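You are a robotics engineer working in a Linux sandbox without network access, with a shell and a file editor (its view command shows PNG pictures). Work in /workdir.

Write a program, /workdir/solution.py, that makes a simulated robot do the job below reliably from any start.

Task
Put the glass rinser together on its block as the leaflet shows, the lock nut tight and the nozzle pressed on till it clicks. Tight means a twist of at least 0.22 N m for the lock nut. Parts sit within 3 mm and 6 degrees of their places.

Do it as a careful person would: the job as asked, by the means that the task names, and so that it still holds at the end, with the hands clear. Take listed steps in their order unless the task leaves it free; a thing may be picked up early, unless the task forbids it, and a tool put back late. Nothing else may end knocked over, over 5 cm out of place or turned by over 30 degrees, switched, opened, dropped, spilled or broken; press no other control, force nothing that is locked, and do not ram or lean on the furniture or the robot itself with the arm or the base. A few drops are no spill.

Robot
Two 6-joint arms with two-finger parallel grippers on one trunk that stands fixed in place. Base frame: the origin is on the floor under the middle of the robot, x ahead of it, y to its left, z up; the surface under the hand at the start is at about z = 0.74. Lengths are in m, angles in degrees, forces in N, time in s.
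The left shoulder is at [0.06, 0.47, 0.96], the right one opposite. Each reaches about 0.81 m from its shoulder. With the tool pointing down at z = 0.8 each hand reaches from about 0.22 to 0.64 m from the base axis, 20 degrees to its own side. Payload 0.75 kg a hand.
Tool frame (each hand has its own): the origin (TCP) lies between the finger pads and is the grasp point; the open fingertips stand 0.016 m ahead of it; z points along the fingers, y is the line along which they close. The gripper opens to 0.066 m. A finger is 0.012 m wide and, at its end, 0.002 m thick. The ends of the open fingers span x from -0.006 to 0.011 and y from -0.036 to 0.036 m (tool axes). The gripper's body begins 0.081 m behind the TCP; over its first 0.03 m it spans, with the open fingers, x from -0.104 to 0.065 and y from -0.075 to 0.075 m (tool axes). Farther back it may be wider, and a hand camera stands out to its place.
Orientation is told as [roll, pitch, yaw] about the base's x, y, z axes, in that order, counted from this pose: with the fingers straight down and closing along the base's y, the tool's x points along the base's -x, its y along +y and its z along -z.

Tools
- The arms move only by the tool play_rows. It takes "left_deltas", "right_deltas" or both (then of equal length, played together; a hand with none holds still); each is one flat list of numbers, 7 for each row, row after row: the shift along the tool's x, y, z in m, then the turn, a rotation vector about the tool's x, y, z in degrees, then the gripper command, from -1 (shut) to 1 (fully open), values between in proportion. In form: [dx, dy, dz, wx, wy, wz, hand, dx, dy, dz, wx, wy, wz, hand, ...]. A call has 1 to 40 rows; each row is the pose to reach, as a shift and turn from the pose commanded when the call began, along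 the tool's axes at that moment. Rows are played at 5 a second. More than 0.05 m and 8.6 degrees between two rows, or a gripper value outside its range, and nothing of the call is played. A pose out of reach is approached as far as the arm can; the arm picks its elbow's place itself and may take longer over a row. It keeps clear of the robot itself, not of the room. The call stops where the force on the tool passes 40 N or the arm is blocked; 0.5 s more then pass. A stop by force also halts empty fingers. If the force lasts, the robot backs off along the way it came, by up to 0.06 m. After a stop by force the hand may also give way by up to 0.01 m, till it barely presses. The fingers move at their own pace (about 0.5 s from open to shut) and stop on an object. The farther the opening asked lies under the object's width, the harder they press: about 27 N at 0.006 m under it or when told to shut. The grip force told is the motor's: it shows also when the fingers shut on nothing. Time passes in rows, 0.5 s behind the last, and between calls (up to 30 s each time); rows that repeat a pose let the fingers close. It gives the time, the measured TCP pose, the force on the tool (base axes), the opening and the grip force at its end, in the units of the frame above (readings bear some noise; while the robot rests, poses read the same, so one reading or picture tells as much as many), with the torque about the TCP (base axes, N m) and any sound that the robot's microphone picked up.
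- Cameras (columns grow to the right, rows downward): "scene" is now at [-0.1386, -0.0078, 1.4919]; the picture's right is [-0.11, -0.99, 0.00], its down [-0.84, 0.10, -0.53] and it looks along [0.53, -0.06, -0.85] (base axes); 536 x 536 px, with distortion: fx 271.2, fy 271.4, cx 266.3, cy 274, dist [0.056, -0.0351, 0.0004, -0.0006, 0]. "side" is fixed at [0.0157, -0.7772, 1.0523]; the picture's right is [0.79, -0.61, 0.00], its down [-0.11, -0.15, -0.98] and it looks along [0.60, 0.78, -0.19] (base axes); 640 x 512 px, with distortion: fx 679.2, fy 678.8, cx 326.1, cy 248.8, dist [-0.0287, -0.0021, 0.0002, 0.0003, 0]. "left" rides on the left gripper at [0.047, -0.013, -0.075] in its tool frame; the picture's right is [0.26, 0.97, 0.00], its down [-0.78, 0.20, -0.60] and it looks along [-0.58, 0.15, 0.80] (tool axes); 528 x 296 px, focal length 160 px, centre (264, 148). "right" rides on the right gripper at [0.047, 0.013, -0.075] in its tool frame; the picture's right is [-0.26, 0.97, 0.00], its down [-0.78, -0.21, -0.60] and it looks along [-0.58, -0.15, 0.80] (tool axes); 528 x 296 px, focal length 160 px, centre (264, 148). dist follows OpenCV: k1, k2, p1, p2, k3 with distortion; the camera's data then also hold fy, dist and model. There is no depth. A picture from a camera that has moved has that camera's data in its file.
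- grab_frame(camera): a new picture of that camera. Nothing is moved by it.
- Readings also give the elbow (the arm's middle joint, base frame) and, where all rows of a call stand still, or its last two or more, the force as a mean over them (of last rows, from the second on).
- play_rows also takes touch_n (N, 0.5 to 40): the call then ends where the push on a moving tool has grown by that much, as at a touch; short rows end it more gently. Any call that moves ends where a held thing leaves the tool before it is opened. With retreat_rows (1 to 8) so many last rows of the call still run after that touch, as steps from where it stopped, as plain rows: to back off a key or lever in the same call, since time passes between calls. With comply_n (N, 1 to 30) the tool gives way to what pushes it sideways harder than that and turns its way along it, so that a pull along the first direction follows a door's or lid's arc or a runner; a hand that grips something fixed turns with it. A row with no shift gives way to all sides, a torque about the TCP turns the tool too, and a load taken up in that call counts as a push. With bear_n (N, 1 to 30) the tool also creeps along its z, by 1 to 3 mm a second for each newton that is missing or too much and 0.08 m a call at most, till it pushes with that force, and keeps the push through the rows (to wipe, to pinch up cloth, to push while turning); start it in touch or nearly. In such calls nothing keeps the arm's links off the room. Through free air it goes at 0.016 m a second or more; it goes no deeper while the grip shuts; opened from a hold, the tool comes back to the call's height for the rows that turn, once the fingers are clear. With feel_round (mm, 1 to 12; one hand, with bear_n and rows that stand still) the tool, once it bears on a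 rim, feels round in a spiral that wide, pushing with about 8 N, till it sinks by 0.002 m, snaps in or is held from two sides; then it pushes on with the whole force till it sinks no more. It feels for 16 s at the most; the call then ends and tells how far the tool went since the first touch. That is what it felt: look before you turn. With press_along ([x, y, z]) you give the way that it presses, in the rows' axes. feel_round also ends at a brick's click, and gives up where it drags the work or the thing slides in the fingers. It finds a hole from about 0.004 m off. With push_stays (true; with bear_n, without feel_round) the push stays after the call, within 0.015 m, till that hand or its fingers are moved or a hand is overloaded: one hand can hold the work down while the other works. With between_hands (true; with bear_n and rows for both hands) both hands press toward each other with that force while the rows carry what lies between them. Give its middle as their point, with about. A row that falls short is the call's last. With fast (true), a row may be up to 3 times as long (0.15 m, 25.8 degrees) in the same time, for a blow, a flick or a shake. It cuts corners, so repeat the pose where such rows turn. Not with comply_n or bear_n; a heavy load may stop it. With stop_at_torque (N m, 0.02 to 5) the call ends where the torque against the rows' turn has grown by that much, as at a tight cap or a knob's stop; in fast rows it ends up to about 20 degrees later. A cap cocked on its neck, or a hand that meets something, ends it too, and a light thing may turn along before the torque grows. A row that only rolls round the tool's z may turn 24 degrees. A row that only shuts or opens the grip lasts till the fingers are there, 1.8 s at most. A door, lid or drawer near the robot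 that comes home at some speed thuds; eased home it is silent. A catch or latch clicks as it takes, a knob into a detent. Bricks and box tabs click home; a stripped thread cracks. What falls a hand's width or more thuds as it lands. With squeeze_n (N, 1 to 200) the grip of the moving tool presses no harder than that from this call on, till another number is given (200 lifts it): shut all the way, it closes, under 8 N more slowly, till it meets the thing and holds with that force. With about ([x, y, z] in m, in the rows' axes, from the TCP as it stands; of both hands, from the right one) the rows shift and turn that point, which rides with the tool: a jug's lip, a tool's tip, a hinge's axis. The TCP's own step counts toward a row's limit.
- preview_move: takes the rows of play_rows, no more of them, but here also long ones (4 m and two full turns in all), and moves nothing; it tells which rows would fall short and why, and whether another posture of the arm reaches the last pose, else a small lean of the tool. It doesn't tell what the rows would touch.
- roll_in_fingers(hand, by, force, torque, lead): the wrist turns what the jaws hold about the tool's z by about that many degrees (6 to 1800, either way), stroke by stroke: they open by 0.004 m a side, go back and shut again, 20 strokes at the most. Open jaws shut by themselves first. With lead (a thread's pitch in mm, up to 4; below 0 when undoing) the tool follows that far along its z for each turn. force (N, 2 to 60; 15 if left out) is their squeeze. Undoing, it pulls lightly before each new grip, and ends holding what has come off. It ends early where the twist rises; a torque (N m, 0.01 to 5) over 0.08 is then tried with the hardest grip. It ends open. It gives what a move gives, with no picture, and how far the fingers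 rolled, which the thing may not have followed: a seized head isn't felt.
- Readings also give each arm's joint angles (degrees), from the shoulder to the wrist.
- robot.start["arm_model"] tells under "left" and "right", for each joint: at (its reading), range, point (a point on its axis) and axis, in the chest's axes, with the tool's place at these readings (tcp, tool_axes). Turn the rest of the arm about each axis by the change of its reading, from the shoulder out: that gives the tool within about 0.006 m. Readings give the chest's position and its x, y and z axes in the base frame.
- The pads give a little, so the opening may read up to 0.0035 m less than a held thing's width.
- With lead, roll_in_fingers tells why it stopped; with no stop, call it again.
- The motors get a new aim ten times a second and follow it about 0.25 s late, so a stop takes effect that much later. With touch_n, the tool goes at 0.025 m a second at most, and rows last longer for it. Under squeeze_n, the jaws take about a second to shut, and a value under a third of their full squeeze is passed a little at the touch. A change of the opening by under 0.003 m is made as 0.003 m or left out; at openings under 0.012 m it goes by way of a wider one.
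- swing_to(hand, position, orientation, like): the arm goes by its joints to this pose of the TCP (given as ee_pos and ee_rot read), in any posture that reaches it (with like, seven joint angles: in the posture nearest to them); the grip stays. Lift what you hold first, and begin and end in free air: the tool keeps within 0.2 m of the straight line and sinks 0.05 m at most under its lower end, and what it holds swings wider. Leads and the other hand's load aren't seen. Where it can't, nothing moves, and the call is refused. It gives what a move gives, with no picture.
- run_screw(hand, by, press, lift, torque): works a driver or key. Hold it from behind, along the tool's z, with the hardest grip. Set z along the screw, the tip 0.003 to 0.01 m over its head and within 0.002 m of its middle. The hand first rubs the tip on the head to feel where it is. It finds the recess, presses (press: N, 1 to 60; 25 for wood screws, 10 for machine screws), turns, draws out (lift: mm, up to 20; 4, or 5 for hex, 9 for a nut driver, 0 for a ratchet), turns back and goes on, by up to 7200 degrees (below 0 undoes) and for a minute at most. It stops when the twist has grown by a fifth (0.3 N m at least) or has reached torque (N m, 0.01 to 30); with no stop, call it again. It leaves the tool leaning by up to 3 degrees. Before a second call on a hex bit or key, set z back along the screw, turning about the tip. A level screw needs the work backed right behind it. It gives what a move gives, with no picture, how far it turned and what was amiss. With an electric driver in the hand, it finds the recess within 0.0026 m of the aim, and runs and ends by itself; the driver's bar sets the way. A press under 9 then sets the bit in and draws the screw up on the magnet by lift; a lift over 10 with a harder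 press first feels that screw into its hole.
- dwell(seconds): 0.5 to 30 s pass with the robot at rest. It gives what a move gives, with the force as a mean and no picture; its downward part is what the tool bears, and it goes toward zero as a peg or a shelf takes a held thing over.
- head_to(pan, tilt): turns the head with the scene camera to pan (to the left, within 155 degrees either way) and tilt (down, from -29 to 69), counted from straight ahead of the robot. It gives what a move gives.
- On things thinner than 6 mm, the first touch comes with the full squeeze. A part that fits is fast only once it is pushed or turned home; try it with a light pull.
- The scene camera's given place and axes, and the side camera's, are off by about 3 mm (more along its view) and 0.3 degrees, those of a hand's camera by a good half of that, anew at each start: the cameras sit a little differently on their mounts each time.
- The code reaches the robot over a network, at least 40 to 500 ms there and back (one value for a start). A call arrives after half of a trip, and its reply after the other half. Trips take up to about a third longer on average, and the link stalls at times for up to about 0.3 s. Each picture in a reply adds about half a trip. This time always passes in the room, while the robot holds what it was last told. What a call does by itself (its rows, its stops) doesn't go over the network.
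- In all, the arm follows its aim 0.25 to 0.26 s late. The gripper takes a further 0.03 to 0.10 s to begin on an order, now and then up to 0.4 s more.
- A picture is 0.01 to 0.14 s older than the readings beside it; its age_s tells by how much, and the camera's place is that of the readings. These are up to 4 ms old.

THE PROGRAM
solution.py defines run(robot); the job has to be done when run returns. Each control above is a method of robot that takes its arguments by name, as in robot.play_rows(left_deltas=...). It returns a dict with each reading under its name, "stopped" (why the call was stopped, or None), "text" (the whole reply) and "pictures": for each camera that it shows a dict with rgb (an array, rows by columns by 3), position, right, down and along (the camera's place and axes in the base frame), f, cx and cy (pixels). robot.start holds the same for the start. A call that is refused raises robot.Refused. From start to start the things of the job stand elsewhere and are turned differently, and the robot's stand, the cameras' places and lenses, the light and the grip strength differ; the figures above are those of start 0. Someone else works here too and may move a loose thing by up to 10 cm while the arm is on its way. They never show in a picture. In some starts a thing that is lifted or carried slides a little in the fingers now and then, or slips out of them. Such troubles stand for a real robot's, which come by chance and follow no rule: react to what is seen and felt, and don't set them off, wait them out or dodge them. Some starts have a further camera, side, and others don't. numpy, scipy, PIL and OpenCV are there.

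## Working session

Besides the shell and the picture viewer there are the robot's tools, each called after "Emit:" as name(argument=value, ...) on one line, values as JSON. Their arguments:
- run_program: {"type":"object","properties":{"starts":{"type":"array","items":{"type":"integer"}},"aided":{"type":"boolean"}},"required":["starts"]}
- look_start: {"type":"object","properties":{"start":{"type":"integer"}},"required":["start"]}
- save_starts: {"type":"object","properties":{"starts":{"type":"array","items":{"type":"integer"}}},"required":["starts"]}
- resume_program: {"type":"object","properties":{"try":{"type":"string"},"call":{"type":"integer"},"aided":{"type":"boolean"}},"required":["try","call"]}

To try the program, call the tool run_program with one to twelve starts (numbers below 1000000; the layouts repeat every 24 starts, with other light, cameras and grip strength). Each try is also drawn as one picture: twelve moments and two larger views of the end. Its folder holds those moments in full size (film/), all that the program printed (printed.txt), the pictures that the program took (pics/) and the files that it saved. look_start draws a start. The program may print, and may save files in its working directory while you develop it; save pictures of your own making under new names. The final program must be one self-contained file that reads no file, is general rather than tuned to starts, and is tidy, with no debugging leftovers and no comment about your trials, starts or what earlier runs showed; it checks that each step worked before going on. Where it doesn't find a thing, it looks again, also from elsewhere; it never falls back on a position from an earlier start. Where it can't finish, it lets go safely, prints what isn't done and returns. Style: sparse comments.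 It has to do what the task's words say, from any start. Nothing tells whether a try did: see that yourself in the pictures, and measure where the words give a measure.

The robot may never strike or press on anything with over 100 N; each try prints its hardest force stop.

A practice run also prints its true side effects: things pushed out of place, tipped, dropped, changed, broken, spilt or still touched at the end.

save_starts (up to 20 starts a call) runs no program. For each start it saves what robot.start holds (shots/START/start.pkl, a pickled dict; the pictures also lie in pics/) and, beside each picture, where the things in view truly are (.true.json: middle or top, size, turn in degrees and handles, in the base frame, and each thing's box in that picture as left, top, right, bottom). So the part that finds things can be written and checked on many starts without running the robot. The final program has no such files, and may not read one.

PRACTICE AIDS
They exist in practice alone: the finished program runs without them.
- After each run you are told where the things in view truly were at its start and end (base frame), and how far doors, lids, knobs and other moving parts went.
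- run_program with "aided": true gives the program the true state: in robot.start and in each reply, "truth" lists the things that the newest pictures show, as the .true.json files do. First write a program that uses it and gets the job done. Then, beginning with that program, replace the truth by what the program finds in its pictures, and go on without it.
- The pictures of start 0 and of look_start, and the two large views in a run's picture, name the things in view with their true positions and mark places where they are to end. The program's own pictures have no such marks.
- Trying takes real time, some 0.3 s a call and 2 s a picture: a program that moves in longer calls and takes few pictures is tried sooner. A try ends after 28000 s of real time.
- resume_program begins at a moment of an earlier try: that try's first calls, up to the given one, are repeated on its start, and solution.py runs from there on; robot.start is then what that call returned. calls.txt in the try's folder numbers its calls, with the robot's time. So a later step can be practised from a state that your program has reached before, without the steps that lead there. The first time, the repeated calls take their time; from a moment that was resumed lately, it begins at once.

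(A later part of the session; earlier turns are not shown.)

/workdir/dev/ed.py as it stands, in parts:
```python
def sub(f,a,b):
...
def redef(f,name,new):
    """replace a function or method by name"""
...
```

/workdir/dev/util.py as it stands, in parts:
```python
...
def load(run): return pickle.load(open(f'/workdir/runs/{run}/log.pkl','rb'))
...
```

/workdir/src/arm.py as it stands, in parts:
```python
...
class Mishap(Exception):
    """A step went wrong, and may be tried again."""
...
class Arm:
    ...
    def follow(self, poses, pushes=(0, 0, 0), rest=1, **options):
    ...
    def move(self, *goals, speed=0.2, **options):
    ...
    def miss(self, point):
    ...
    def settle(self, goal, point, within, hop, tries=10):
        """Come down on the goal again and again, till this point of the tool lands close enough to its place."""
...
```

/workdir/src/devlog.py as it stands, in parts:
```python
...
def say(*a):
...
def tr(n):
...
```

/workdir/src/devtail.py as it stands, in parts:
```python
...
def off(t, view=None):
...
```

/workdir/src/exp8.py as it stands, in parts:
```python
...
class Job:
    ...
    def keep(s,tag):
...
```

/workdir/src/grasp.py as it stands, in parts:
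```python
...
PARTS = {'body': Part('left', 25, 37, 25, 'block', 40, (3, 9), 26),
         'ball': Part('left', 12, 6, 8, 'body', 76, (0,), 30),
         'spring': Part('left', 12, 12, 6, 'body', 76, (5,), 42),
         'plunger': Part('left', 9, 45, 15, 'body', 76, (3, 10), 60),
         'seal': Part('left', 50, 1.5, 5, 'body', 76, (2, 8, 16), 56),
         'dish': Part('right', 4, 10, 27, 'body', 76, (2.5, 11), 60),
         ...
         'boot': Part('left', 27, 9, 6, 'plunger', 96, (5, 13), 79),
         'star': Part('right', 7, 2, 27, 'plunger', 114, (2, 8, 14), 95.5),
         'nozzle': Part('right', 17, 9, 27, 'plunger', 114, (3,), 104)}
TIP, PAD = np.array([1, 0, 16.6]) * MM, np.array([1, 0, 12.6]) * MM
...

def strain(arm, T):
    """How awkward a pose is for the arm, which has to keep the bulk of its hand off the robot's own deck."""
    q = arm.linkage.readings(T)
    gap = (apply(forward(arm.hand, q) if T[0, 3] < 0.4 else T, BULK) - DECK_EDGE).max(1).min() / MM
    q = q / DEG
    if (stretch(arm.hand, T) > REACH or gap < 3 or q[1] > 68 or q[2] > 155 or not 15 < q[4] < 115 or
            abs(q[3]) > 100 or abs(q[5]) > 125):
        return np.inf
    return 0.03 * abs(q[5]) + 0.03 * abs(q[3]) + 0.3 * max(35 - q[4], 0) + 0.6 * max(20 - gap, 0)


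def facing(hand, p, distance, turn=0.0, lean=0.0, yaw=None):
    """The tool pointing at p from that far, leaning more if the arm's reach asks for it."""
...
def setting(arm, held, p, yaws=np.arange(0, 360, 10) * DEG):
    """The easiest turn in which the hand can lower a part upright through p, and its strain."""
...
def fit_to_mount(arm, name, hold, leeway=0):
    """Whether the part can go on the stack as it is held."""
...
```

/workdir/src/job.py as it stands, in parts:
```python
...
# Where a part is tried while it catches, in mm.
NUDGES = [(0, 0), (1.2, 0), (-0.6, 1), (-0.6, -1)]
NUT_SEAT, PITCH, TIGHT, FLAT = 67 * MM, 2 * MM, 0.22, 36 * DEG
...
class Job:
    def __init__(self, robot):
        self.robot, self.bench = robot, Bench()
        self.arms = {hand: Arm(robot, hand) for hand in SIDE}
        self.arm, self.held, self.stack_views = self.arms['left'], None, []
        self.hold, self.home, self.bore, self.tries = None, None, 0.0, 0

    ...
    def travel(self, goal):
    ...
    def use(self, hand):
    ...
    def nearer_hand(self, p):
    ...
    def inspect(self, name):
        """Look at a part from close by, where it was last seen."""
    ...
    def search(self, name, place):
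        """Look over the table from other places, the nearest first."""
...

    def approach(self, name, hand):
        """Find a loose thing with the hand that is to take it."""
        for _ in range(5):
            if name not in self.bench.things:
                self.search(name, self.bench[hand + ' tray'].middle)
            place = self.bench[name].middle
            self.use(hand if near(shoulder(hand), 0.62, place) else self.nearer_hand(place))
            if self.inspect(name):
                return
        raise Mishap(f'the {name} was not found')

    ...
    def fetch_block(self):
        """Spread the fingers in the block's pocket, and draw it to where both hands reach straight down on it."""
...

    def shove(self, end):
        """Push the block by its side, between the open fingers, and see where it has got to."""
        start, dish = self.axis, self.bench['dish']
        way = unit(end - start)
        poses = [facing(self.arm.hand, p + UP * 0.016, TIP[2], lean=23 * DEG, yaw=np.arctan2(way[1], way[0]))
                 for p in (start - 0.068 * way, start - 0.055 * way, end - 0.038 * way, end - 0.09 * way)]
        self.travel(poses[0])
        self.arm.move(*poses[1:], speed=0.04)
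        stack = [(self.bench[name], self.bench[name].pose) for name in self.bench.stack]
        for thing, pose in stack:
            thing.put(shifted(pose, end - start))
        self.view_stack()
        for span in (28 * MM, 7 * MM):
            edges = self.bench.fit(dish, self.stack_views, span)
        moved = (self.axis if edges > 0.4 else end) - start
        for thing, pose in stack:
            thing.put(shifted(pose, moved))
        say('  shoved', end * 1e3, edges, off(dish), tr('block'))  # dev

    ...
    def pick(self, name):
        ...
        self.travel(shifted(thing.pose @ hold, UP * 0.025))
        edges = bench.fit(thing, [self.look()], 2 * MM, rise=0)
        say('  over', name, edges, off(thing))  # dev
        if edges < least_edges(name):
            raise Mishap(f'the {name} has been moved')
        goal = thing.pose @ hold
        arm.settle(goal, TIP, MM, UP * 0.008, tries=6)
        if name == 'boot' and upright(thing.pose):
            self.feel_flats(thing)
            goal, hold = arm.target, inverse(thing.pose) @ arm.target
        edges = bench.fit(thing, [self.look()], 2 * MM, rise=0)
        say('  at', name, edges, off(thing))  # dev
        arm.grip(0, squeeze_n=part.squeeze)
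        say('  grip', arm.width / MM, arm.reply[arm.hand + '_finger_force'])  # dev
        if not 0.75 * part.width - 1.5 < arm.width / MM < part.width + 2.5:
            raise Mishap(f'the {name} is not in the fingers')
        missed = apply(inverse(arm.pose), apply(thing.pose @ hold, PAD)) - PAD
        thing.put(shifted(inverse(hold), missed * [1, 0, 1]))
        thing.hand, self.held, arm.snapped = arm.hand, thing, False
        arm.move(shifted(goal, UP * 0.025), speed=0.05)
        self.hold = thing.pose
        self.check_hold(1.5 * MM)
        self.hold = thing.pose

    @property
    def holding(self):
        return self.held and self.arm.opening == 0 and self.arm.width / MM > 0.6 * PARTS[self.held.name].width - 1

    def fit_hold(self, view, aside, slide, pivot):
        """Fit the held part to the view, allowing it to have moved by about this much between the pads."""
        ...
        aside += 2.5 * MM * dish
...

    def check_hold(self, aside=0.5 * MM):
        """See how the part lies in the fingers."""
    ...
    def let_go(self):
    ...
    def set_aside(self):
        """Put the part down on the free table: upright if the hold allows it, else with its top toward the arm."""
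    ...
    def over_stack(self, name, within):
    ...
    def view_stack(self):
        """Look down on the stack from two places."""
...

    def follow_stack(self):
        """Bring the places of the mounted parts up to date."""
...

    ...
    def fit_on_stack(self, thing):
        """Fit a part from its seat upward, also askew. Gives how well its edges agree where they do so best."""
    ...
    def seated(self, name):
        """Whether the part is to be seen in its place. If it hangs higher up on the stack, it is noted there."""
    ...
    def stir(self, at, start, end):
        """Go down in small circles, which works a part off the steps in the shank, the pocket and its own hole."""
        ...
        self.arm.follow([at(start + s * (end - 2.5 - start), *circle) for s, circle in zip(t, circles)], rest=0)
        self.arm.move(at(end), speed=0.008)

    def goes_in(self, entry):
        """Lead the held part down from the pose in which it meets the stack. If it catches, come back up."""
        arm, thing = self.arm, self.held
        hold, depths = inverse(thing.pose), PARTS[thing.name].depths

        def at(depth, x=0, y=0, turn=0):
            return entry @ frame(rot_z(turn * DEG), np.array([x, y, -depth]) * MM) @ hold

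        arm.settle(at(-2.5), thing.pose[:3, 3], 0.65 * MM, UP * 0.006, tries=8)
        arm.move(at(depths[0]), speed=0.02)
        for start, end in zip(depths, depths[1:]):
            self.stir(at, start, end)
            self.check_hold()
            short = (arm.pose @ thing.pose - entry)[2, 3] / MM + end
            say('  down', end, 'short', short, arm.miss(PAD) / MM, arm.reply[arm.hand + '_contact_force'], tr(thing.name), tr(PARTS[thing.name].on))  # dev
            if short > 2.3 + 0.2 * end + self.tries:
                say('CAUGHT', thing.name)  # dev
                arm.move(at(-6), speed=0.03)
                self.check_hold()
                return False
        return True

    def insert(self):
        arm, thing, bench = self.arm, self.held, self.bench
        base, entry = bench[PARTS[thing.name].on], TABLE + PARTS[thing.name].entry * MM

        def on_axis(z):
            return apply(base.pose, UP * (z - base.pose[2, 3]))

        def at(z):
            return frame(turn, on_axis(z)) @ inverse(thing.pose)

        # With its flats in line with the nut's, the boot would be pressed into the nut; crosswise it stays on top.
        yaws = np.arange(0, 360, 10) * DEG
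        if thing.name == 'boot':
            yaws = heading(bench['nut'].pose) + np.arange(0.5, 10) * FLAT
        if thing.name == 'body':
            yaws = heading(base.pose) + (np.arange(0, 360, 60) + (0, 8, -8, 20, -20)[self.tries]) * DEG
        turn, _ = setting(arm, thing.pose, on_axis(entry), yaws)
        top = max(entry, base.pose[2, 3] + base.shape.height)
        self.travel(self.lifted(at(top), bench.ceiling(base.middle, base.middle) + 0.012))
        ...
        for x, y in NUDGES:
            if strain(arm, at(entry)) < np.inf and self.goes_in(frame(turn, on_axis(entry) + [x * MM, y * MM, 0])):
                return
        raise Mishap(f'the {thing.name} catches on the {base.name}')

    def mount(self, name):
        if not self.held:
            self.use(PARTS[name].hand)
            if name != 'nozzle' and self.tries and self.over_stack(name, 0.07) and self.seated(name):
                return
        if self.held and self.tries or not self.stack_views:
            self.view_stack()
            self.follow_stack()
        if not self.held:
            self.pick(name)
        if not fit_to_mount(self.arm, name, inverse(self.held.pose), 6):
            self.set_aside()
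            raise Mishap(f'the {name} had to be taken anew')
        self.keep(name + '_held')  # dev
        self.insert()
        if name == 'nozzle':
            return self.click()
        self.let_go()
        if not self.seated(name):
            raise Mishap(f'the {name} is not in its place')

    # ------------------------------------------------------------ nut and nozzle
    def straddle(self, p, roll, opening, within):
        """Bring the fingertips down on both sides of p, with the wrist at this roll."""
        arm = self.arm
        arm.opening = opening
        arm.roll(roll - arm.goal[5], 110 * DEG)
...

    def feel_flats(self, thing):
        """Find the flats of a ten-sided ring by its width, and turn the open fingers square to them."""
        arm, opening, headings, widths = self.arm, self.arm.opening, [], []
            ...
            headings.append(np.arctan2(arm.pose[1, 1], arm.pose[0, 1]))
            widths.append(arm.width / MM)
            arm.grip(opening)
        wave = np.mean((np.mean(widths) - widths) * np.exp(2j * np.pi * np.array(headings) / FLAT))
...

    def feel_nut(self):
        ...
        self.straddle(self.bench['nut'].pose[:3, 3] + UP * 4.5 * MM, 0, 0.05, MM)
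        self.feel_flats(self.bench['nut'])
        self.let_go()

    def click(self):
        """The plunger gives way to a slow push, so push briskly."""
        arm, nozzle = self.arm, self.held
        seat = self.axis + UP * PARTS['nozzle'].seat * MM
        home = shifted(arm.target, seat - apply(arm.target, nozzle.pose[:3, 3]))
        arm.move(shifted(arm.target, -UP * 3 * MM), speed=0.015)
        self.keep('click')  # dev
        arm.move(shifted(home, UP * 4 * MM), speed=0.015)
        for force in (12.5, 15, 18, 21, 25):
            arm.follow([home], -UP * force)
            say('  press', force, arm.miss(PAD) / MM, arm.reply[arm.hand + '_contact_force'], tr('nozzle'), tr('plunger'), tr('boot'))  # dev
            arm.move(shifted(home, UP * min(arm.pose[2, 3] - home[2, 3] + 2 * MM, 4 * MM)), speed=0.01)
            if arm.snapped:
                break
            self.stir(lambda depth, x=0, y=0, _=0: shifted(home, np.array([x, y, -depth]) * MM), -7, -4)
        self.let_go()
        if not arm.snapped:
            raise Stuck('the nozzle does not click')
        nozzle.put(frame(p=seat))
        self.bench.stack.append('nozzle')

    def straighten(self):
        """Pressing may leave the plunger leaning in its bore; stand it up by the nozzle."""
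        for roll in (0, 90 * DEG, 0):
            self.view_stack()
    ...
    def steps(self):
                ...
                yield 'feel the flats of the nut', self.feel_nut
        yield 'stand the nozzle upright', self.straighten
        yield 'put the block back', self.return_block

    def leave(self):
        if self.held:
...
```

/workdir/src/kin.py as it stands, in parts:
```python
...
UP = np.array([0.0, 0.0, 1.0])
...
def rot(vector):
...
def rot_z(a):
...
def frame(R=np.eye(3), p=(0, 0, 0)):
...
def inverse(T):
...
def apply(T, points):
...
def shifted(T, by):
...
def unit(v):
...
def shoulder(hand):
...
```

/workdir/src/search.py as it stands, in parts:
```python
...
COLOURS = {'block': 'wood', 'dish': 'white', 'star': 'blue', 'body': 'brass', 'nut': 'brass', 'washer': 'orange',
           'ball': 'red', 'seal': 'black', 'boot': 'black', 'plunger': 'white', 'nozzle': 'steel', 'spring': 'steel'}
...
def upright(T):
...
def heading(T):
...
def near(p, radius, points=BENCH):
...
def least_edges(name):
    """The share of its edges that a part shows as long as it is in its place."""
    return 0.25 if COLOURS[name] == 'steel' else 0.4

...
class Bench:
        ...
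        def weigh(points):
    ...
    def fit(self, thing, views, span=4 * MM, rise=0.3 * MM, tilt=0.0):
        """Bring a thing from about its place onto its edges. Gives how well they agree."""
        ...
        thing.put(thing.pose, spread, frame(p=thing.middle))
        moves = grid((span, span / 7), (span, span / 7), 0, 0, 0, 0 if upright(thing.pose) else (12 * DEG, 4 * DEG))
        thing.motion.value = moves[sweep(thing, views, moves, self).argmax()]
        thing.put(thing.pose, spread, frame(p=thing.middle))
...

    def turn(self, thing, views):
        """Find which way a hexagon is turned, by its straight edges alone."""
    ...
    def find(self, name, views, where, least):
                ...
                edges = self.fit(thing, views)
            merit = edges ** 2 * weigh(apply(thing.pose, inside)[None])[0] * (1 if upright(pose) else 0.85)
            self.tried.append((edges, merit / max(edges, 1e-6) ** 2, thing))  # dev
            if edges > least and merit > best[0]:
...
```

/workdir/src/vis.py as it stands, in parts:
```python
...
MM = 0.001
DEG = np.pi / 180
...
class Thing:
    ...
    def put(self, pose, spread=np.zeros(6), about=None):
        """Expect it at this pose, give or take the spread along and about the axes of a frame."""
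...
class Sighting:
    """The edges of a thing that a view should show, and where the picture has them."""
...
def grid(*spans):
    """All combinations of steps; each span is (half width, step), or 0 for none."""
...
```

```bash
cd /workdir; for f in runs/0{3,4,5}*_start*/dev.txt; do n=$(grep -c "^  press" $f); if [ $n -gt 0 ]; then echo "$(basename $(dirname $f)) n=$n snap=$(grep -c 'heard: snap' $f) $(grep '^  press' $f | tail -1 | cut -c1-190)"; fi; done
```

```text
040_start85 n=1 snap=1   press 12 [-1.7 -0.1 -1.5] [2.5, 2.4, 12.3] <nozzle [344, 5, 854] [842, 867] t2 y-49.0> <plunger [345, 5, 825] [798, 852] t2 y-69.0> <boot [345, 5, 824] [816, 832] t1 y24.0>
040_start86 n=1 snap=1   press 12 [-0.8 -0.3 -2.9] [-1.2, -1.2, 13.7] <nozzle [329, 13, 856] [843, 868] t1 y-60.0> <plunger [329, 13, 826] [799, 854] t1 y-44.0> <boot [330, 13, 827] [819, 835] t0 y91.0>
040_start88 n=1 snap=1   press 12 [-1.4 -1.4 -2.3] [0.5, 0.2, 13.4] <nozzle [340, 4, 856] [843, 868] t3 y-62.0> <plunger [342, 5, 827] [799, 854] t4 y117.0> <boot [342, 5, 827] [819, 835] t0 y94.0>
040_start89 n=1 snap=1   press 12 [-0.8 -1.5 -4. ] [0.1, -0.4, 12.8] <nozzle [337, 1, 853] [840, 865] t1 y-54.0> <plunger [337, 1, 824] [796, 851] t1 y-145.0> <boot [338, 2, 824] [816, 832] t0 y-130.0>
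040_start91 n=1 snap=1   press 12 [ 0.6 -1.  -1. ] [0.9, 2.6, 15.6] <nozzle [344, 8, 856] [843, 868] t0 y-60.0> <plunger [344, 9, 826] [799, 854] t1 y-178.0> <boot [344, 9, 827] [819, 835] t0 y-152.0>
040_start94 n=1 snap=1   press 12 [-0.9 -0.8 -5.5] [2.6, 2.1, 10.7] <nozzle [342, 14, 854] [841, 866] t1 y-53.0> <plunger [342, 14, 825] [797, 852] t1 y-167.0> <boot [343, 14, 826] [818, 834] t0 y8.0>
045_start101 n=3 snap=1   press 10 [1.8 0.9 2.9] [0.5, -0.7, 6.4] <nozzle [344, 7, 862] [846, 877] t23 y-57.0> <plunger [353, 19, 835] [807, 863] t32 y-60.0> <boot [341, 4, 827] [814, 841] t22 y-106.0>
045_start93 n=1 snap=1   press 10 [-0.6  0.7 -0.1] [-1.7, -2.5, 12.6] <nozzle [342, 10, 856] [843, 868] t1 y-51.0> <plunger [342, 10, 827] [799, 854] t1 y-100.0> <boot [342, 10, 827] [818, 835] t2 y50.0>
045_start97 n=2 snap=1   press 12 [-1.2  0.3 -3.5] [1.0, 2.6, 11.4] <nozzle [338, 5, 852] [840, 864] t0 y-66.0> <plunger [338, 6, 823] [796, 850] t0 y-150.0> <boot [339, 5, 824] [816, 832] t0 y81.0>
050_start102 n=1 snap=1   press 12.5 [-0.6 -0.5 -3.3] [0.8, 2.3, 12.8] <nozzle [342, 8, 856] [843, 868] t1 y-59.0> <plunger [342, 8, 827] [799, 854] t1 y-2.0> <boot [343, 8, 827] [818, 835] t2 y-26.0>
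050_start103 n=1 snap=1   press 12.5 [-1.6 -1.5 -2.5] [-0.9, -1.9, 13.7] <nozzle [343, -3, 856] [843, 869] t4 y-52.0> <plunger [344, -2, 827] [799, 854] t4 y-127.0> <boot [344, -1, 827] [819, 835] t1 y-20.0>
050_start104 n=1 snap=1   press 12.5 [-0.1 -1.  -1.8] [0.4, 0.7, 8.9] <nozzle [338, 10, 856] [843, 868] t1 y-53.0> <plunger [338, 10, 826] [799, 854] t1 y-148.0> <boot [338, 10, 827] [819, 835] t0 y-22.0>
050_start105 n=1 snap=1   press 12.5 [-0.6  0.1 -3.5] [2.3, 3.2, 13.6] <nozzle [347, 11, 856] [843, 868] t2 y-57.0> <plunger [347, 11, 826] [799, 854] t1 y61.0> <boot [347, 11, 827] [819, 835] t0 y140.0>
050_start107 n=1 snap=1   press 12.5 [ 0.1 -0.8  0.1] [1.0, 0.7, 11.6] <nozzle [338, 9, 855] [843, 868] t1 y-54.0> <plunger [338, 10, 826] [799, 853] t1 y-10.0> <boot [339, 10, 827] [819, 835] t0 y-131.0>
050_start108 n=1 snap=1   press 12.5 [-0.6 -0.5 -2.3] [-0.1, 0.8, 16.1] <nozzle [342, 5, 852] [840, 865] t1 y-52.0> <plunger [342, 5, 823] [796, 850] t1 y-84.0> <boot [342, 5, 824] [816, 832] t1 y-88.0>
050_start110 n=1 snap=1   press 12.5 [ 0.1 -0.4 -2.4] [-0.2, 3.0, 15.3] <nozzle [334, 6, 852] [840, 865] t1 y-59.0> <plunger [334, 6, 823] [796, 850] t1 y-141.0> <boot [334, 7, 824] [816, 832] t0 y119.0>
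050_start116 n=1 snap=1   press 12.5 [-1.1 -1.4 -5.1] [1.6, 2.1, 9.9] <nozzle [344, 1, 854] [841, 866] t2 y-55.0> <plunger [345, 2, 825] [797, 852] t2 y-126.0> <boot [345, 2, 826] [818, 834] t0 y-177.0>
050_start118 n=5 snap=0   press 25 [-0.2 -0.2 -7.6] [3.8, 5.4, 20.5] <nozzle [337, 10, 857] [841, 873] t35 y-50.0> <plunger [334, 6, 823] [795, 851] t7 y134.0> <boot [335, 5, 826] [818, 834] t1 y67.0>
```

```bash
cd /workdir; for f in runs/0{4,5}*_start*/dev.txt; do if grep -q "^  lean" $f; then echo "$(basename $(dirname $f))"; grep "^  lean" $f | sed 's/ \[[0-9]*, [0-9]*\] / /g; s/ y-*[0-9.]*>/>/g' | cut -c1-200; fi; done; cat dev/sum.py; python3 - <<'E'
import pickle,glob,numpy as np
for d in sorted(glob.glob('/workdir/runs/0[45]*_start*')):
    try: L=pickle.load(open(d+'/log.pkl','rb'))
    except: continue
    if not any('back' in e[3].get('tag','') for e in L): continue
    T={}
    for e in L: T.update({t['name']:t for t in e[2].get('truth',[])})
    b=np.array(T['valve body']['centre'])
    print(d[-12:],*[(n[-6:],((np.array(T[n]['centre'])-b)*1e3).round().tolist(),T[n]['tilt']) for n in ('plunger','rubber boot','spray nozzle','drip dish','rubber seal','fibre washer')])
E
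```

```text
040_start85
  lean [-1.4 -1.8] <nut [346, 5, 813] t0> <boot [345, 5, 824] t1> <plunger [345, 5, 827] t3> <star [345, 0, 839] t3> <nozzle [344, 3, 856] t4>
  lean [-1.3 -2.3] <nut [346, 5, 813] t0> <boot [345, 5, 824] t2> <plunger [345, 5, 827] t3> <star [346, 0, 839] t3> <nozzle [345, 3, 856] t4>
  lean [ 0.9 -2. ] <nut [346, 5, 813] t0> <boot [346, 5, 824] t2> <plunger [346, 5, 827] t4> <star [347, 0, 839] t4> <nozzle [347, 3, 856] t4>
040_start86
  lean [-0.2 -2. ] <nut [330, 13, 813] t0> <boot [330, 13, 827] t0> <plunger [330, 12, 827] t3> <star [331, 8, 839] t3> <nozzle [329, 11, 856] t2>
040_start88
  lean [-2.8 -2.1] <nut [344, 6, 813] t0> <boot [342, 5, 827] t0> <plunger [343, 5, 827] t3> <star [343, 1, 839] t3> <nozzle [341, 4, 856] t3>
  lean [-5.6 -2.6] <nut [344, 6, 813] t0> <boot [343, 5, 827] t0> <plunger [343, 5, 827] t3> <star [344, 1, 839] t3> <nozzle [342, 3, 856] t3>
  lean [-3.3 -5.2] <nut [344, 6, 813] t0> <boot [343, 6, 827] t0> <plunger [342, 5, 827] t3> <star [342, 2, 839] t3> <nozzle [341, 5, 856] t3>
040_start89
  lean [-1.1 -1.6] <nut [338, 2, 813] t0> <boot [337, 2, 824] t0> <plunger [337, 2, 827] t3> <star [338, -2, 840] t3> <nozzle [336, 0, 856] t3>
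040_start91
  lean [ 1.7 -0.8] <nut [343, 9, 813] t0> <boot [344, 9, 827] t0> <plunger [344, 9, 827] t3> <star [348, 7, 839] t3> <nozzle [346, 9, 856] t3>
040_start94
  lean [-0.1 -1.7] <nut [343, 13, 813] t0> <boot [343, 14, 827] t4> <plunger [342, 13, 827] t2> <star [345, 12, 840] t2> <nozzle [342, 12, 856] t2>
045_start101
  lean [-0.4 -3.3] <nut [343, 7, 813] t0> <boot [343, 8, 824] t0> <plunger [247, 166, 776] t143> <star [252, 174, 766] t148> <nozzle [262, 177, 752] t141>
045_start93
  lean [-0.1  2.2] <nut [342, 9, 813] t0> <boot [343, 10, 827] t1> <plunger [342, 11, 827] t3> <star [346, 9, 840] t3> <nozzle [343, 12, 856] t3>
045_start97
  lean [ 2.1 -1.4] <nut [339, 6, 813] t0> <boot [339, 5, 824] t0> <plunger [340, 5, 827] t3> <star [344, 3, 839] t3> <nozzle [341, 4, 856] t3>
050_start102
  lean [-1.1 -0.8] <nut [343, 8, 813] t0> <boot [343, 8, 827] t2> <plunger [342, 8, 827] t1> <star [342, 5, 840] t1> <nozzle [342, 8, 856] t1>
050_start103
  lean [ 1.6 -1.4] <nut [345, 0, 813] t0> <boot [344, -1, 827] t0> <plunger [344, -1, 827] t3> <star [341, -4, 839] t3> <nozzle [343, -2, 856] t3>
050_start104
  lean [-0.2  1.1] <nut [338, 10, 813] t0> <boot [338, 10, 827] t0> <plunger [338, 11, 827] t3> <star [334, 10, 840] t3> <nozzle [337, 12, 856] t3>
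050_start105
  lean [1.1 1.8] <nut [347, 10, 813] t0> <boot [347, 11, 827] t0> <plunger [348, 12, 827] t4> <star [345, 10, 840] t4> <nozzle [349, 13, 856] t4>
050_start107
  lean [ 2.  -0.6] <nut [338, 10, 813] t0> <boot [339, 10, 827] t0> <plunger [339, 10, 827] t3> <star [337, 8, 840] t3> <nozzle [340, 9, 856] t3>
050_start108
  lean [ 0.4 -1.5] <nut [342, 5, 813] t0> <boot [342, 5, 824] t0> <plunger [342, 5, 827] t2> <star [340, 2, 840] t3> <nozzle [343, 3, 856] t3>
050_start110
  lean [-0.2  0.1] <nut [334, 7, 813] t0> <boot [334, 7, 824] t0> <plunger [334, 6, 827] t1> <star [334, 3, 840] t1> <nozzle [333, 6, 856] t1>
050_start116
  lean [ 0.3 -1.1] <nut [345, 3, 813] t0> <boot [345, 3, 827] t0> <plunger [345, 2, 827] t2> <star [348, 1, 840] t2> <nozzle [344, 1, 856] t2>
# sum.py runprefix : one short report a try
from util import *
import re
N={'valve body':791,'valve ball':776,'valve spring':791,'plunger':827,'rubber seal':798,'drip dish':810,'fibre washer':805.5,'lock nut':813,'rubber boot':827,'press star':840,'spray nozzle':856}
for d in sorted(glob.glob(f'/workdir/runs/{sys.argv[1]}_start*'),key=lambda d:int(d.split('start')[1])):
    n=int(d.split('start')[1]); txt=open(d+'/dev.txt').read().split('\n'); out=[]; tag=''
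    for l in txt:
        if l.startswith('STATE'): tag=l.split()[1]
        if l.startswith('MISHAP'): out.append(f'{tag}: {l[7:55]}')
        elif 'Error' in l: out.append(l[:100])
        elif re.match(r'\s+!',l) and 'snap' not in l and 'torque grew' not in l: out.append(tag+l[2:75])
        elif l.startswith('CAUGHT'): out.append(l)
        elif l.startswith('  lifted?'): out.append('nosnap')
        elif l.startswith('  search'): out.append('search')
        elif l.startswith('  moved'): out.append(l.strip())
    print(f'== {n} (L{n%24}) {txt[-2]} | '+open(d+'/printed.txt').read()[:110].strip()); 
    o=[]
    for x in out:
        if o and o[-1][0]==x: o[-1][1]+=1
        else: o.append([x,1])
    if o: print('   '+'; '.join(x+(f' x{k}' if k>1 else '') for x,k in o)[:int(sys.argv[2]) if len(sys.argv)>2 else 600])
/040_start85 ('lunger', [1.0, -1.0, 36.0], 3) ('r boot', [1.0, -1.0, 33.0], 0) ('nozzle', [2.0, -2.0, 65.0], 3) ('p dish', [0.0, -1.0, 19.0], 0) ('r seal', [1.0, -1.0, 7.0], 0) ('washer', [1.0, -1.0, 14.0], 0)
/040_start86 ('lunger', [1.0, 0.0, 36.0], 3) ('r boot', [1.0, 0.0, 36.0], 0) ('nozzle', [2.0, -2.0, 65.0], 3) ('p dish', [0.0, 0.0, 19.0], 0) ('r seal', [0.0, 1.0, 7.0], 0) ('washer', [0.0, 1.0, 14.0], 0)
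/040_start88 ('lunger', [-1.0, -1.0, 36.0], 3) ('r boot', [-1.0, -1.0, 36.0], 0) ('nozzle', [-2.0, -2.0, 65.0], 3) ('p dish', [0.0, -1.0, 19.0], 0) ('r seal', [0.0, -1.0, 7.0], 0) ('washer', [0.0, -1.0, 14.0], 0)
/040_start89 ('lunger', [0.0, -1.0, 36.0], 3) ('r boot', [0.0, 0.0, 33.0], 0) ('nozzle', [0.0, -3.0, 65.0], 3) ('p dish', [0.0, 0.0, 19.0], 0) ('r seal', [-1.0, 0.0, 7.0], 0) ('washer', [0.0, 0.0, 14.0], 0)
/040_start91 ('lunger', [1.0, 0.0, 36.0], 3) ('r boot', [1.0, 0.0, 36.0], 0) ('nozzle', [3.0, 0.0, 65.0], 3) ('p dish', [0.0, 1.0, 19.0], 0) ('r seal', [0.0, 0.0, 7.0], 0) ('washer', [0.0, 0.0, 14.0], 0)
/040_start94 ('lunger', [1.0, 0.0, 36.0], 2) ('r boot', [1.0, 0.0, 36.0], 6) ('nozzle', [2.0, -1.0, 65.0], 3) ('p dish', [1.0, 1.0, 19.0], 0) ('r seal', [0.0, 1.0, 7.0], 0) ('washer', [0.0, 0.0, 14.0], 0)
045_start101 ('lunger', [-260.0, 140.0, -15.0], 143) ('r boot', [0.0, -1.0, 33.0], 0) ('nozzle', [-245.0, 151.0, -39.0], 141) ('p dish', [0.0, -1.0, 19.0], 0) ('r seal', [0.0, 0.0, 7.0], 0) ('washer', [0.0, 0.0, 14.0], 0)
/045_start93 ('lunger', [0.0, 1.0, 36.0], 3) ('r boot', [0.0, 1.0, 36.0], 0) ('nozzle', [0.0, 2.0, 65.0], 3) ('p dish', [0.0, 0.0, 19.0], 0) ('r seal', [0.0, 0.0, 7.0], 0) ('washer', [0.0, -1.0, 14.0], 0)
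/045_start97 ('lunger', [1.0, 0.0, 36.0], 3) ('r boot', [0.0, 0.0, 33.0], 0) ('nozzle', [2.0, -1.0, 65.0], 3) ('p dish', [0.0, 0.0, 19.0], 0) ('r seal', [0.0, 1.0, 7.0], 0) ('washer', [0.0, 1.0, 14.0], 0)
050_start102 ('lunger', [0.0, 1.0, 36.0], 2) ('r boot', [0.0, 1.0, 33.0], 0) ('nozzle', [0.0, 2.0, 65.0], 2) ('p dish', [0.0, 1.0, 19.0], 0) ('r seal', [0.0, 1.0, 7.0], 0) ('washer', [0.0, 1.0, 14.0], 0)
050_start103 ('lunger', [-1.0, -1.0, 36.0], 3) ('r boot', [-1.0, 0.0, 36.0], 0) ('nozzle', [-2.0, -2.0, 65.0], 3) ('p dish', [-1.0, 0.0, 19.0], 0) ('r seal', [0.0, 0.0, 7.0], 0) ('washer', [0.0, 1.0, 14.0], 0)
050_start104 ('lunger', [0.0, 1.0, 36.0], 3) ('r boot', [0.0, 1.0, 36.0], 0) ('nozzle', [0.0, 3.0, 65.0], 4) ('p dish', [-1.0, 0.0, 19.0], 0) ('r seal', [0.0, 0.0, 7.0], 0) ('washer', [0.0, 0.0, 14.0], 0)
050_start105 ('lunger', [0.0, 1.0, 36.0], 3) ('r boot', [0.0, 1.0, 36.0], 0) ('nozzle', [1.0, 3.0, 65.0], 3) ('p dish', [0.0, 1.0, 19.0], 0) ('r seal', [-1.0, 0.0, 7.0], 0) ('washer', [0.0, 0.0, 14.0], 0)
050_start107 ('lunger', [0.0, -1.0, 36.0], 3) ('r boot', [0.0, -1.0, 36.0], 0) ('nozzle', [2.0, -2.0, 65.0], 3) ('p dish', [0.0, 0.0, 19.0], 0) ('r seal', [0.0, 0.0, 7.0], 0) ('washer', [0.0, 0.0, 14.0], 0)
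050_start108 ('lunger', [0.0, 0.0, 36.0], 3) ('r boot', [0.0, 0.0, 33.0], 0) ('nozzle', [1.0, -2.0, 65.0], 3) ('p dish', [1.0, 1.0, 19.0], 0) ('r seal', [0.0, 1.0, 7.0], 0) ('washer', [1.0, 0.0, 14.0], 0)
050_start110 ('lunger', [-1.0, 0.0, 36.0], 2) ('r boot', [0.0, 0.0, 33.0], 0) ('nozzle', [-2.0, 0.0, 65.0], 2) ('p dish', [0.0, -1.0, 19.0], 0) ('r seal', [0.0, 0.0, 7.0], 0) ('washer', [0.0, 0.0, 14.0], 0)
050_start116 ('lunger', [0.0, 1.0, 36.0], 3) ('r boot', [0.0, 1.0, 36.0], 0) ('nozzle', [0.0, 3.0, 65.0], 4) ('p dish', [0.0, -1.0, 19.0], 0) ('r seal', [0.0, 0.0, 7.0], 0) ('washer', [0.0, 0.0, 14.0], 0)
```

```bash
cd /workdir; grep -B2 "has been moved" runs/050_start{107,118,124,102,103,104,105,106,108,110,116}/dev.txt | cut -c1-200 | grep -v "hold cost" | head -12; grep -h "  over " runs/0{45,50}_start*/dev.txt | awk '{print $2, $3}' | sort -k1,1 -k2,2n | awk '{a[$1]=a[$1]" "substr($2,1,4)} END{for(k in a) print k, a[k]}' | cut -c1-150; grep -h "  stack " runs/0{45,50}_start*/dev.txt | awk '{print $2, $3}' | sort -k1,1 -k2,2n | awk '{a[$1]=a[$1]" "substr($2,1,4)} END{for(k in a) print k, a[k]}' | cut -c1-150; cat dev/ed.py; mkdir -p bak/050; cp src/*.py bak/050/
```

```text
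runs/050_start107/dev.txt-  over body 0.07119 at [600 217 769] err [ 42.1 -44.3   0.6] tilt 0/0 yawerr 3
runs/050_start107/dev.txt:MISHAP the body has been moved
--
runs/050_start118/dev.txt-  over dish 0.04448 at [ 548 -230  754] err [51.5 10.2  0.6] tilt 0/0
runs/050_start118/dev.txt:MISHAP the dish has been moved
--
runs/050_start124/dev.txt-  over spring 0.03868 at [484 346 753] err [16.2 61.5 -0.1] tilt 0/0
runs/050_start124/dev.txt:MISHAP the spring has been moved
--
runs/050_start124/dev.txt-  over dish 0.31 at [ 566 -277  758] err [ 2.9  0.6 -8.4] tilt 0/8
runs/050_start124/dev.txt:MISHAP the dish has been moved
--
star  0.62 0.63 0.64 0.66 0.68 0.68 0.68 0.71 0.71 0.71 0.72 0.72 0.74
dish  0.04 0.30 0.30 0.31 0.31 0.47 0.48 0.48 0.49 0.5 0.50 0.50 0.50 0.50 0.52 0.53 0.54 0.55 0.55 0.56 0.56 0.58 0.59 0.60 0.61 0.61 0.61 0.66
washer  0.65 0.66 0.67 0.67 0.68 0.71 0.71 0.72 0.72 0.72 0.72 0.73 0.73 0.74 0.75 0.75 0.75 0.76 0.76 0.78 0.79
nut  0.76 0.77 0.77 0.80 0.81 0.82 0.82 0.82 0.83 0.83 0.84 0.84 0.85 0.85 0.85 0.86 0.86 0.87 0.87 0.88
ball  0.58 0.76 0.80 0.85 0.85 0.90 0.90 0.90 0.90 0.90 0.90 0.90 0.90 0.90 0.90 0.90 0.90 0.90 0.90 0.90 0.90 0.90 0.90
body  0.07 0.63 0.64 0.65 0.67 0.70 0.71 0.71 0.72 0.72 0.73 0.73 0.73 0.74 0.75 0.75 0.76 0.76 0.77 0.77 0.77 0.78 0.79 0.79 0.80
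plunger  0.49 0.55 0.55 0.56 0.57 0.59 0.61 0.62 0.62 0.63 0.63 0.63 0.65 0.67 0.68 0.71 0.71 0.71 0.73 0.74 0.76 0.77 0.78
spring  0.03 0.14 0.41 0.45 0.50 0.51 0.51 0.55 0.60 0.63 0.64 0.64 0.64 0.66 0.67 0.67 0.68 0.68 0.69 0.69 0.70 0.71 0.72 0.72 0.75
seal  0.64 0.70 0.71 0.74 0.78 0.78 0.79 0.79 0.79 0.79 0.80 0.80 0.81 0.81 0.81 0.82 0.82 0.82 0.82 0.83 0.83 0.84 0.84
boot  0.67 0.77 0.77 0.78 0.78 0.79 0.80 0.80 0.81 0.82 0.83 0.83 0.83 0.84 0.84 0.85 0.86 0.86 0.87 0.89
nozzle  0.36 0.38 0.49 0.51 0.53 0.56 0.67 0.72 0.75 0.75 0.77 0.77
star  0.15 0.26 0.34 0.53 0.59 0.63 0.64 0.67 0.68 0.68 0.68 0.68 0.69 0.69 0.69 0.70 0.71 0.72 0.73 0.73 0.74 0.75 0.76 0.76
dish  0.52 0.52 0.53 0.53 0.54 0.56 0.58 0.58 0.62 0.63 0.63 0.64 0.64 0.64 0.64 0.65 0.65 0.65 0.65 0.65 0.65 0.66 0.66 0.66 0.67 0.67 0.68 0.68 0.68
washer  0.43 0.45 0.45 0.46 0.46 0.47 0.47 0.47 0.48 0.49 0.5 0.50 0.51 0.51 0.53 0.53 0.53 0.55 0.55 0.56 0.56 0.57 0.57 0.58 0.60 0.60 0.62 0.63 0.6
nut  0.41 0.42 0.43 0.44 0.44 0.46 0.46 0.46 0.48 0.48 0.50 0.51 0.51 0.51 0.51 0.51 0.52 0.52 0.52 0.53 0.53 0.53 0.54 0.54 0.55 0.55 0.55 0.56 0.56 
block  0.05 0.09 0.10 0.11 0.32 0.33 0.38 0.38 0.41 0.41 0.42 0.43 0.44 0.46 0.47 0.48 0.49 0.49 0.50 0.50 0.51 0.51 0.51 0.51 0.51 0.52 0.52 0.52 0.5
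body  0.17 0.23 0.36 0.36 0.38 0.39 0.43 0.44 0.44 0.45 0.46 0.46 0.47 0.47 0.47 0.49 0.49 0.49 0.50 0.50 0.51 0.52 0.52 0.52 0.52 0.53 0.54 0.54 0.55
plunger  0.35 0.40 0.44 0.45 0.47 0.47 0.48 0.48 0.48 0.49 0.49 0.49 0.50 0.50 0.51 0.51 0.51 0.52 0.52 0.52 0.52 0.52 0.52 0.52 0.52 0.52 0.53 0.53 0
seal  0 0 0.31 0.33 0.49 0.67 0.79 0.81 0.81 0.81 0.81 0.81 0.82 0.82 0.82 0.82 0.83 0.83 0.83 0.83 0.83 0.83 0.84 0.84 0.84 0.84 0.85 0.85 0.85 0.86 
boot  0.23 0.32 0.36 0.37 0.37 0.39 0.40 0.41 0.41 0.42 0.45 0.45 0.46 0.47 0.47 0.47 0.49 0.5 0.51 0.52 0.52 0.53 0.56 0.56 0.57 0.57 0.59 0.60 0.61 
nozzle  0.35 0.57 0.62 0.70 0.74 0.76 0.77 0.78 0.78 0.79 0.81
def sub(f,a,b):
    f='/workdir/src/'+f+'.py'; s=open(f).read(); assert s.count(a)==1,(f,a,s.count(a)); open(f,'w').write(s.replace(a,b))
def redef(f,name,new):
    """replace a function or method by name"""
    import re
    f='/workdir/src/'+f+'.py'; L=open(f).read().split('\n'); i=[k for k,l in enumerate(L) if re.match(r'\s*def %s\('%name,l)]; assert len(i)==1,(name,i); i=i[0]
    ind=len(L[i])-len(L[i].lstrip()); j=i+1
    while j<len(L) and (not L[j].strip() or len(L[j])-len(L[j].lstrip())>ind): j+=1
    while not L[j-1].strip(): j-=1
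    if not new:
        while j<len(L)-1 and not L[j].strip(): j+=1
    open(f,'w').write('\n'.join(L[:i]+(new.strip('\n').split('\n') if new else [])+L[j:]))
```

```bash
cd /workdir/src; python3 - <<'E'
exec(open('../dev/ed.py').read())
sub('search',"""    return 0.25 if COLOURS[name] == 'steel' else 0.4""","""    return {'steel': 0.25, 'wood': 0.25, 'white': 0.33}.get(COLOURS[name], 0.4)""")
sub('search',"""        moves = grid((span, span / 7), (span, span / 7), 0, 0, 0, 0 if upright(thing.pose) else (12 * DEG, 4 * DEG))
""","""        moves = grid(*[(span, min(span / 7, 1.8 * MM))] * 2, 0, 0, 0, 0 if upright(thing.pose) else (12 * DEG, 4 * DEG))
""")
sub('search',"""    def turn(self, thing, views):""","""    def fit_propped(self, thing, views, edges):
        \"\"\"A flat part may lie with one side up on something. Tilt it if that makes clearly more of its edges agree.\"\"\"
        level, fits = thing.pose, [(edges + 0.12, edges, thing.pose)]
        for k in range(6):
            tilt = np.arctan(7 * MM / thing.shape.radius)
            thing.put(shifted(level, UP * 7 * MM) @ frame(rot(rot_z(k * np.pi / 3)[:, 0] * tilt)))
            for span in (7 * MM, 2 * MM):
                edges = self.fit(thing, views, span, 3 * MM, tilt / 2)
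            fits.append((edges, edges, thing.pose))
        _, edges, pose = max(fits, key=lambda fit: fit[0])
        thing.put(pose)
        return edges

    def turn(self, thing, views):""")
sub('search',"""            merit = edges ** 2 * weigh(apply(thing.pose, inside)[None])[0] * (1 if upright(pose) else 0.85)
""","""            colour = weigh(apply(thing.pose, inside)[None])[0]
            if thing.shape.radius > thing.shape.height and colour > 0.35 and edges < 0.55 and best[0] < 0.15:
                edges = self.fit_propped(thing, views, edges)
            merit = edges ** 2 * colour * (1 if upright(pose) else 0.85)
""")
sub('grasp',"(2, 8, 14), 95.5","(2, 6, 14), 95.5"); sub('grasp',"114, (3,), 104","114, (2, 6), 104")
sub('job',"NUDGES = [(0, 0), (1.2, 0), (-0.6, 1), (-0.6, -1)]","NUDGES = [(0, 0), (0, 1.8), (1.8, 0), (-1.8, 0), (0, -1.8)]")
redef('job','shove','''
    def shove(self, end):
        """Push the block by its side, between the open fingers, and see where it has got to."""
        start = self.axis
        way = unit(end - start)
        poses = [facing(self.arm.hand, p + UP * 0.016, TIP[2], lean=23 * DEG, yaw=np.arctan2(way[1], way[0]))
                 for p in (start - 0.068 * way, start - 0.055 * way, end - 0.038 * way, end - 0.09 * way)]
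        self.travel(poses[0])
        self.arm.move(*poses[1:], speed=0.04)
        self.shift_stack(end - start)
        self.view_stack()
        self.follow_stack()
        say('  shoved', end * 1e3, off(self.bench['dish']), tr('block'))  # dev
''')
redef('job','follow_stack','''
    def shift_stack(self, by):
        for name in self.bench.stack:
            self.bench[name].put(shifted(self.bench[name].pose, by))

    def follow_stack(self):
        """Bring the places of the mounted parts up to date."""
        bench, views = self.bench, self.stack_views
        widest = bench['dish' if 'dish' in bench.stack else 'block']
        pose = widest.pose
        for span in (28 * MM, 4 * MM):
            edges = bench.fit(widest, views, span, 0)
        moved = (widest.pose - pose)[:3, 3]
        widest.put(pose)
        say('  widest', edges, moved / MM)  # dev
        self.block_lost = edges < least_edges(widest.name)
        if self.block_lost:
            raise Mishap('the block has been moved')
        self.shift_stack(moved)
        for thing in [bench[name] for name in bench.stack if name not in ('ball', 'spring')]:
            if max(Sighting(view, thing, bench).share for view in views) > 0.15:
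                pose = thing.pose
                edges = bench.fit(thing, views, 3 * MM, 0, 3 * DEG * (thing.name in ('plunger', 'star')))
                thing.put(thing.pose if edges > 0.35 else pose)
                say('  stack', thing.name, edges, off(thing))  # dev
        if bench.stack == ['block']:
            bench.turn(widest, views)
        if 'star' in bench.stack:
            # The star hides the plunger, but shows how it leans.
            pivot = self.axis + UP * 0.068
            lean = unit(bench['star'].middle - pivot)
            bench['plunger'].put(frame(rot(np.cross(UP, lean)), pivot - 8 * MM * lean))
''')
sub('job',"self.hold, self.home, self.bore, self.tries = None, None, 0.0, 0","self.hold, self.home, self.bore, self.tries, self.block_lost = None, None, 0.0, 0, False")
sub('job',"""        self.arm.move(at(end), speed=0.008)

""","""
""")
redef('job','goes_in','''
    def goes_in(self, entry):
        """Lead the held part down from the pose in which it meets the stack. If it catches, come back up."""
        arm, thing = self.arm, self.held
        hold, depths = inverse(thing.pose), PARTS[thing.name].depths
        # Once the boot is on, shaking or bumping the plunger would turn it.
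        gently = 'boot' in self.bench.stack

        def at(depth, x=0, y=0, turn=0):
            return entry @ frame(rot_z(turn * DEG), np.array([x, y, -depth]) * MM) @ hold

        arm.settle(at(-4.5 if gently else -2.5), thing.pose[:3, 3], 0.65 * MM, UP * 0.006, tries=8)
        arm.move(at(depths[0]), speed=0.02)
        for start, end in zip(depths, depths[1:]):
            if not gently:
                self.stir(at, start, end)
            arm.move(at(end), speed=0.015 if gently else 0.008)
            self.check_hold()
            short = (arm.pose @ thing.pose - entry)[2, 3] / MM + end
            say('  down', end, 'short', short, arm.miss(PAD) / MM, arm.reply[arm.hand + '_contact_force'], tr(thing.name), tr(PARTS[thing.name].on))  # dev
            if short > 2.3 + 0.2 * end + self.tries or gently and tipped(thing.pose, hold):
                say('CAUGHT', thing.name)  # dev
                arm.move(at(-7), speed=0.03)
                self.check_hold()
                return False
        return True
''')
sub('grasp','''def strain(arm, T):''','''def tipped(held, hold):
    """Whether a part has tipped in the fingers since it was held like that."""
    return (hold @ held)[2, 2] < np.cos(10 * DEG)


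def strain(arm, T):''')
sub('job',"""        turn, _ = setting(arm, thing.pose, on_axis(entry), yaws)
""","""        turn, hold = setting(arm, thing.pose, on_axis(entry), yaws)[0], inverse(thing.pose)
""")
sub('job',"""        self.check_hold()
        arm.move(at(top + 0.01), speed=0.06)
""","""        self.check_hold()
        if awkward():
            raise Mishap(f'the {thing.name} has turned in the fingers')
        arm.move(at(top + 0.01), speed=0.06)
""")
sub('job',"""            return frame(turn, on_axis(z)) @ inverse(thing.pose)

""","""            return frame(turn, on_axis(z)) @ inverse(thing.pose)

        def awkward():
            return tipped(thing.pose, hold) and (strain(arm, at(entry)) == np.inf or not self.well_held)

""")
sub('job',"""            if strain(arm, at(entry)) < np.inf and self.goes_in(frame(turn, on_axis(entry) + [x * MM, y * MM, 0])):
                return
""","""            if self.goes_in(frame(turn, on_axis(entry) + rot_z(self.tries) @ [x * MM, y * MM, 0])):
                return
            if awkward():
                break
""")
sub('job',"""    def fit_hold(self""","""    @property
    def well_held(self):
        return fit_to_mount(self.arm, self.held.name, inverse(self.held.pose), 6)

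    def fit_hold(self""")
redef('job','mount','''
    def mount(self, name):
        if self.held:
            self.set_aside()
        if name in self.bench.stack:
            return
        if self.block_lost and name == 'body':
            self.fetch_block()
        self.use(PARTS[name].hand)
        if name != 'nozzle' and self.tries and self.over_stack(name, 0.07) and self.seated(name):
            return
        self.use(self.hand_for(name, PARTS[name].hand))
        if self.tries or not self.stack_views:
            self.view_stack()
            self.follow_stack()
        self.pick(name)
        if not self.well_held:
            raise Mishap(f'the {name} has to be taken anew')
        self.keep(name + '_held')  # dev
        self.insert()
        if name == 'nozzle':
            return self.click()
        self.let_go()
        if not self.seated(name):
            raise Mishap(f'the {name} is not in its place')
''')
redef('job','approach','''
    def hand_for(self, name, usual):
        if name not in self.bench.things or near(shoulder(usual), 0.62, self.bench[name].middle):
            return usual
        return self.nearer_hand(self.bench[name].middle)

    def approach(self, name, hand):
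        """Find a loose thing with the hand that is to take it."""
        for _ in range(5):
            if name not in self.bench.things:
                self.search(name, self.bench[hand + ' tray'].middle)
            self.use(self.hand_for(name, hand))
            if self.inspect(name):
                return
        raise Mishap(f'the {name} was not found')
''')
sub('job',"def feel_flats(self, thing):","def feel_flats(self, thing, give):")
sub('job',"""            widths.append(arm.width / MM)
""","""            widths.append(arm.width / MM + give * arm.reply[arm.hand + '_finger_force'])
""")
sub('job',"self.feel_flats(thing)","self.feel_flats(thing, 0.3)"); sub('job',"self.feel_flats(self.bench['nut'])","self.feel_flats(self.bench['nut'], 0.05)")
sub('job','''"""Find the flats of a ten-sided ring by its width, and turn the open fingers square to them."""''','''"""Find the flats of a ten-sided ring that gives so many mm for each N, and turn the fingers square to them."""''')
redef('job','click','''
    def click(self):
        """The plunger gives way to a slow push, so push briskly."""
        arm, nozzle = self.arm, self.held
        seat, hold = self.axis + UP * PARTS['nozzle'].seat * MM, inverse(nozzle.pose)
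        home = shifted(arm.target, seat - apply(arm.target, nozzle.pose[:3, 3]))
        self.keep('click')  # dev
        arm.move(shifted(home, UP * 4 * MM), speed=0.015)
        for force in (12.5, 15, 18, 21, 25):
            try:
                arm.follow([home], -UP * force)
                say('  press', force, arm.miss(PAD) / MM, arm.reply[arm.hand + '_contact_force'], tr('nozzle'), tr('plunger'), tr('boot'))  # dev
                arm.move(shifted(home, UP * min(arm.pose[2, 3] - home[2, 3] + 2 * MM, 4 * MM)), speed=0.01)
            finally:
                if arm.snapped:
                    self.bench.stack.append('nozzle')
                    self.let_go()
            if arm.snapped:
                return
            self.check_hold()
            if tipped(nozzle.pose, hold):
                break
        raise Mishap('the nozzle does not click')
''')
redef('job','straighten','''
    def check_rinser(self):
        self.view_stack()
        self.follow_stack()
        for name in ('star', 'nozzle'):
            thing, seat = self.bench[name], self.axis + UP * PARTS[name].seat * MM
            thing.put(frame(rot_z(heading(thing.pose)), seat))
            if self.fit_on_stack(thing) < least_edges(name) or np.linalg.norm(thing.pose[:3, 3] - seat) > 6 * MM:
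                raise Mishap(f'the {name} is not in its place')
''')
sub('job',"""        yield 'stand the nozzle upright', self.straighten
        yield 'put the block back', self.return_block
""","""        yield 'put the block back', self.return_block
        yield 'check the rinser', self.check_rinser
""")
E
grep -n "def recover" -A14 job.py; cat ../dev/mk.py
```

```text
614:    def recover(self):
615-        """Get clear after a mishap, with the part if it is still held."""
616-        thing = self.held
617-        if self.holding:
618-            self.rise()
619-        else:
620-            self.let_go()
621-            if thing:
622-                self.lose(thing)
623-        self.arm.swing(shifted(self.arm.target, UP * 0.008))
624-
625-    def attempt(self, step, *arguments):
626-        for self.tries in range(5):
627-            try:
628-                if self.tries:
import sys,pickle,base64
# mk.py [@run:tag] [until=tag] [+extra]
files='kin vis shapes search arm grasp devlog job devtail'.split()+[a[1:] for a in sys.argv[1:] if a[0]=='+']
s=''.join(open(f'/workdir/src/{f}.py').read() for f in files)
for a in sys.argv[1:]:
    if a[0]=='@':
        run,tag=a[1:].split(':'); b=pickle.load(open(f'/workdir/runs/{run}/states.pkl','rb'))[tag]
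        s=s.replace('STATE = None','STATE = pickle.loads(base64.b64decode(%r))'%base64.b64encode(b)); print('resume',run,'call',pickle.loads(b)['call']+len(open(f'/workdir/runs/{run}/calls.txt').readlines())-len(pickle.load(open(f'/workdir/runs/{run}/log.pkl','rb')))+1)
    if a.startswith('until='): s=s.replace('UNTIL = None','UNTIL = %r'%a[6:])
open('/workdir/solution.py','w').write(s); compile(s,'solution','exec')
```

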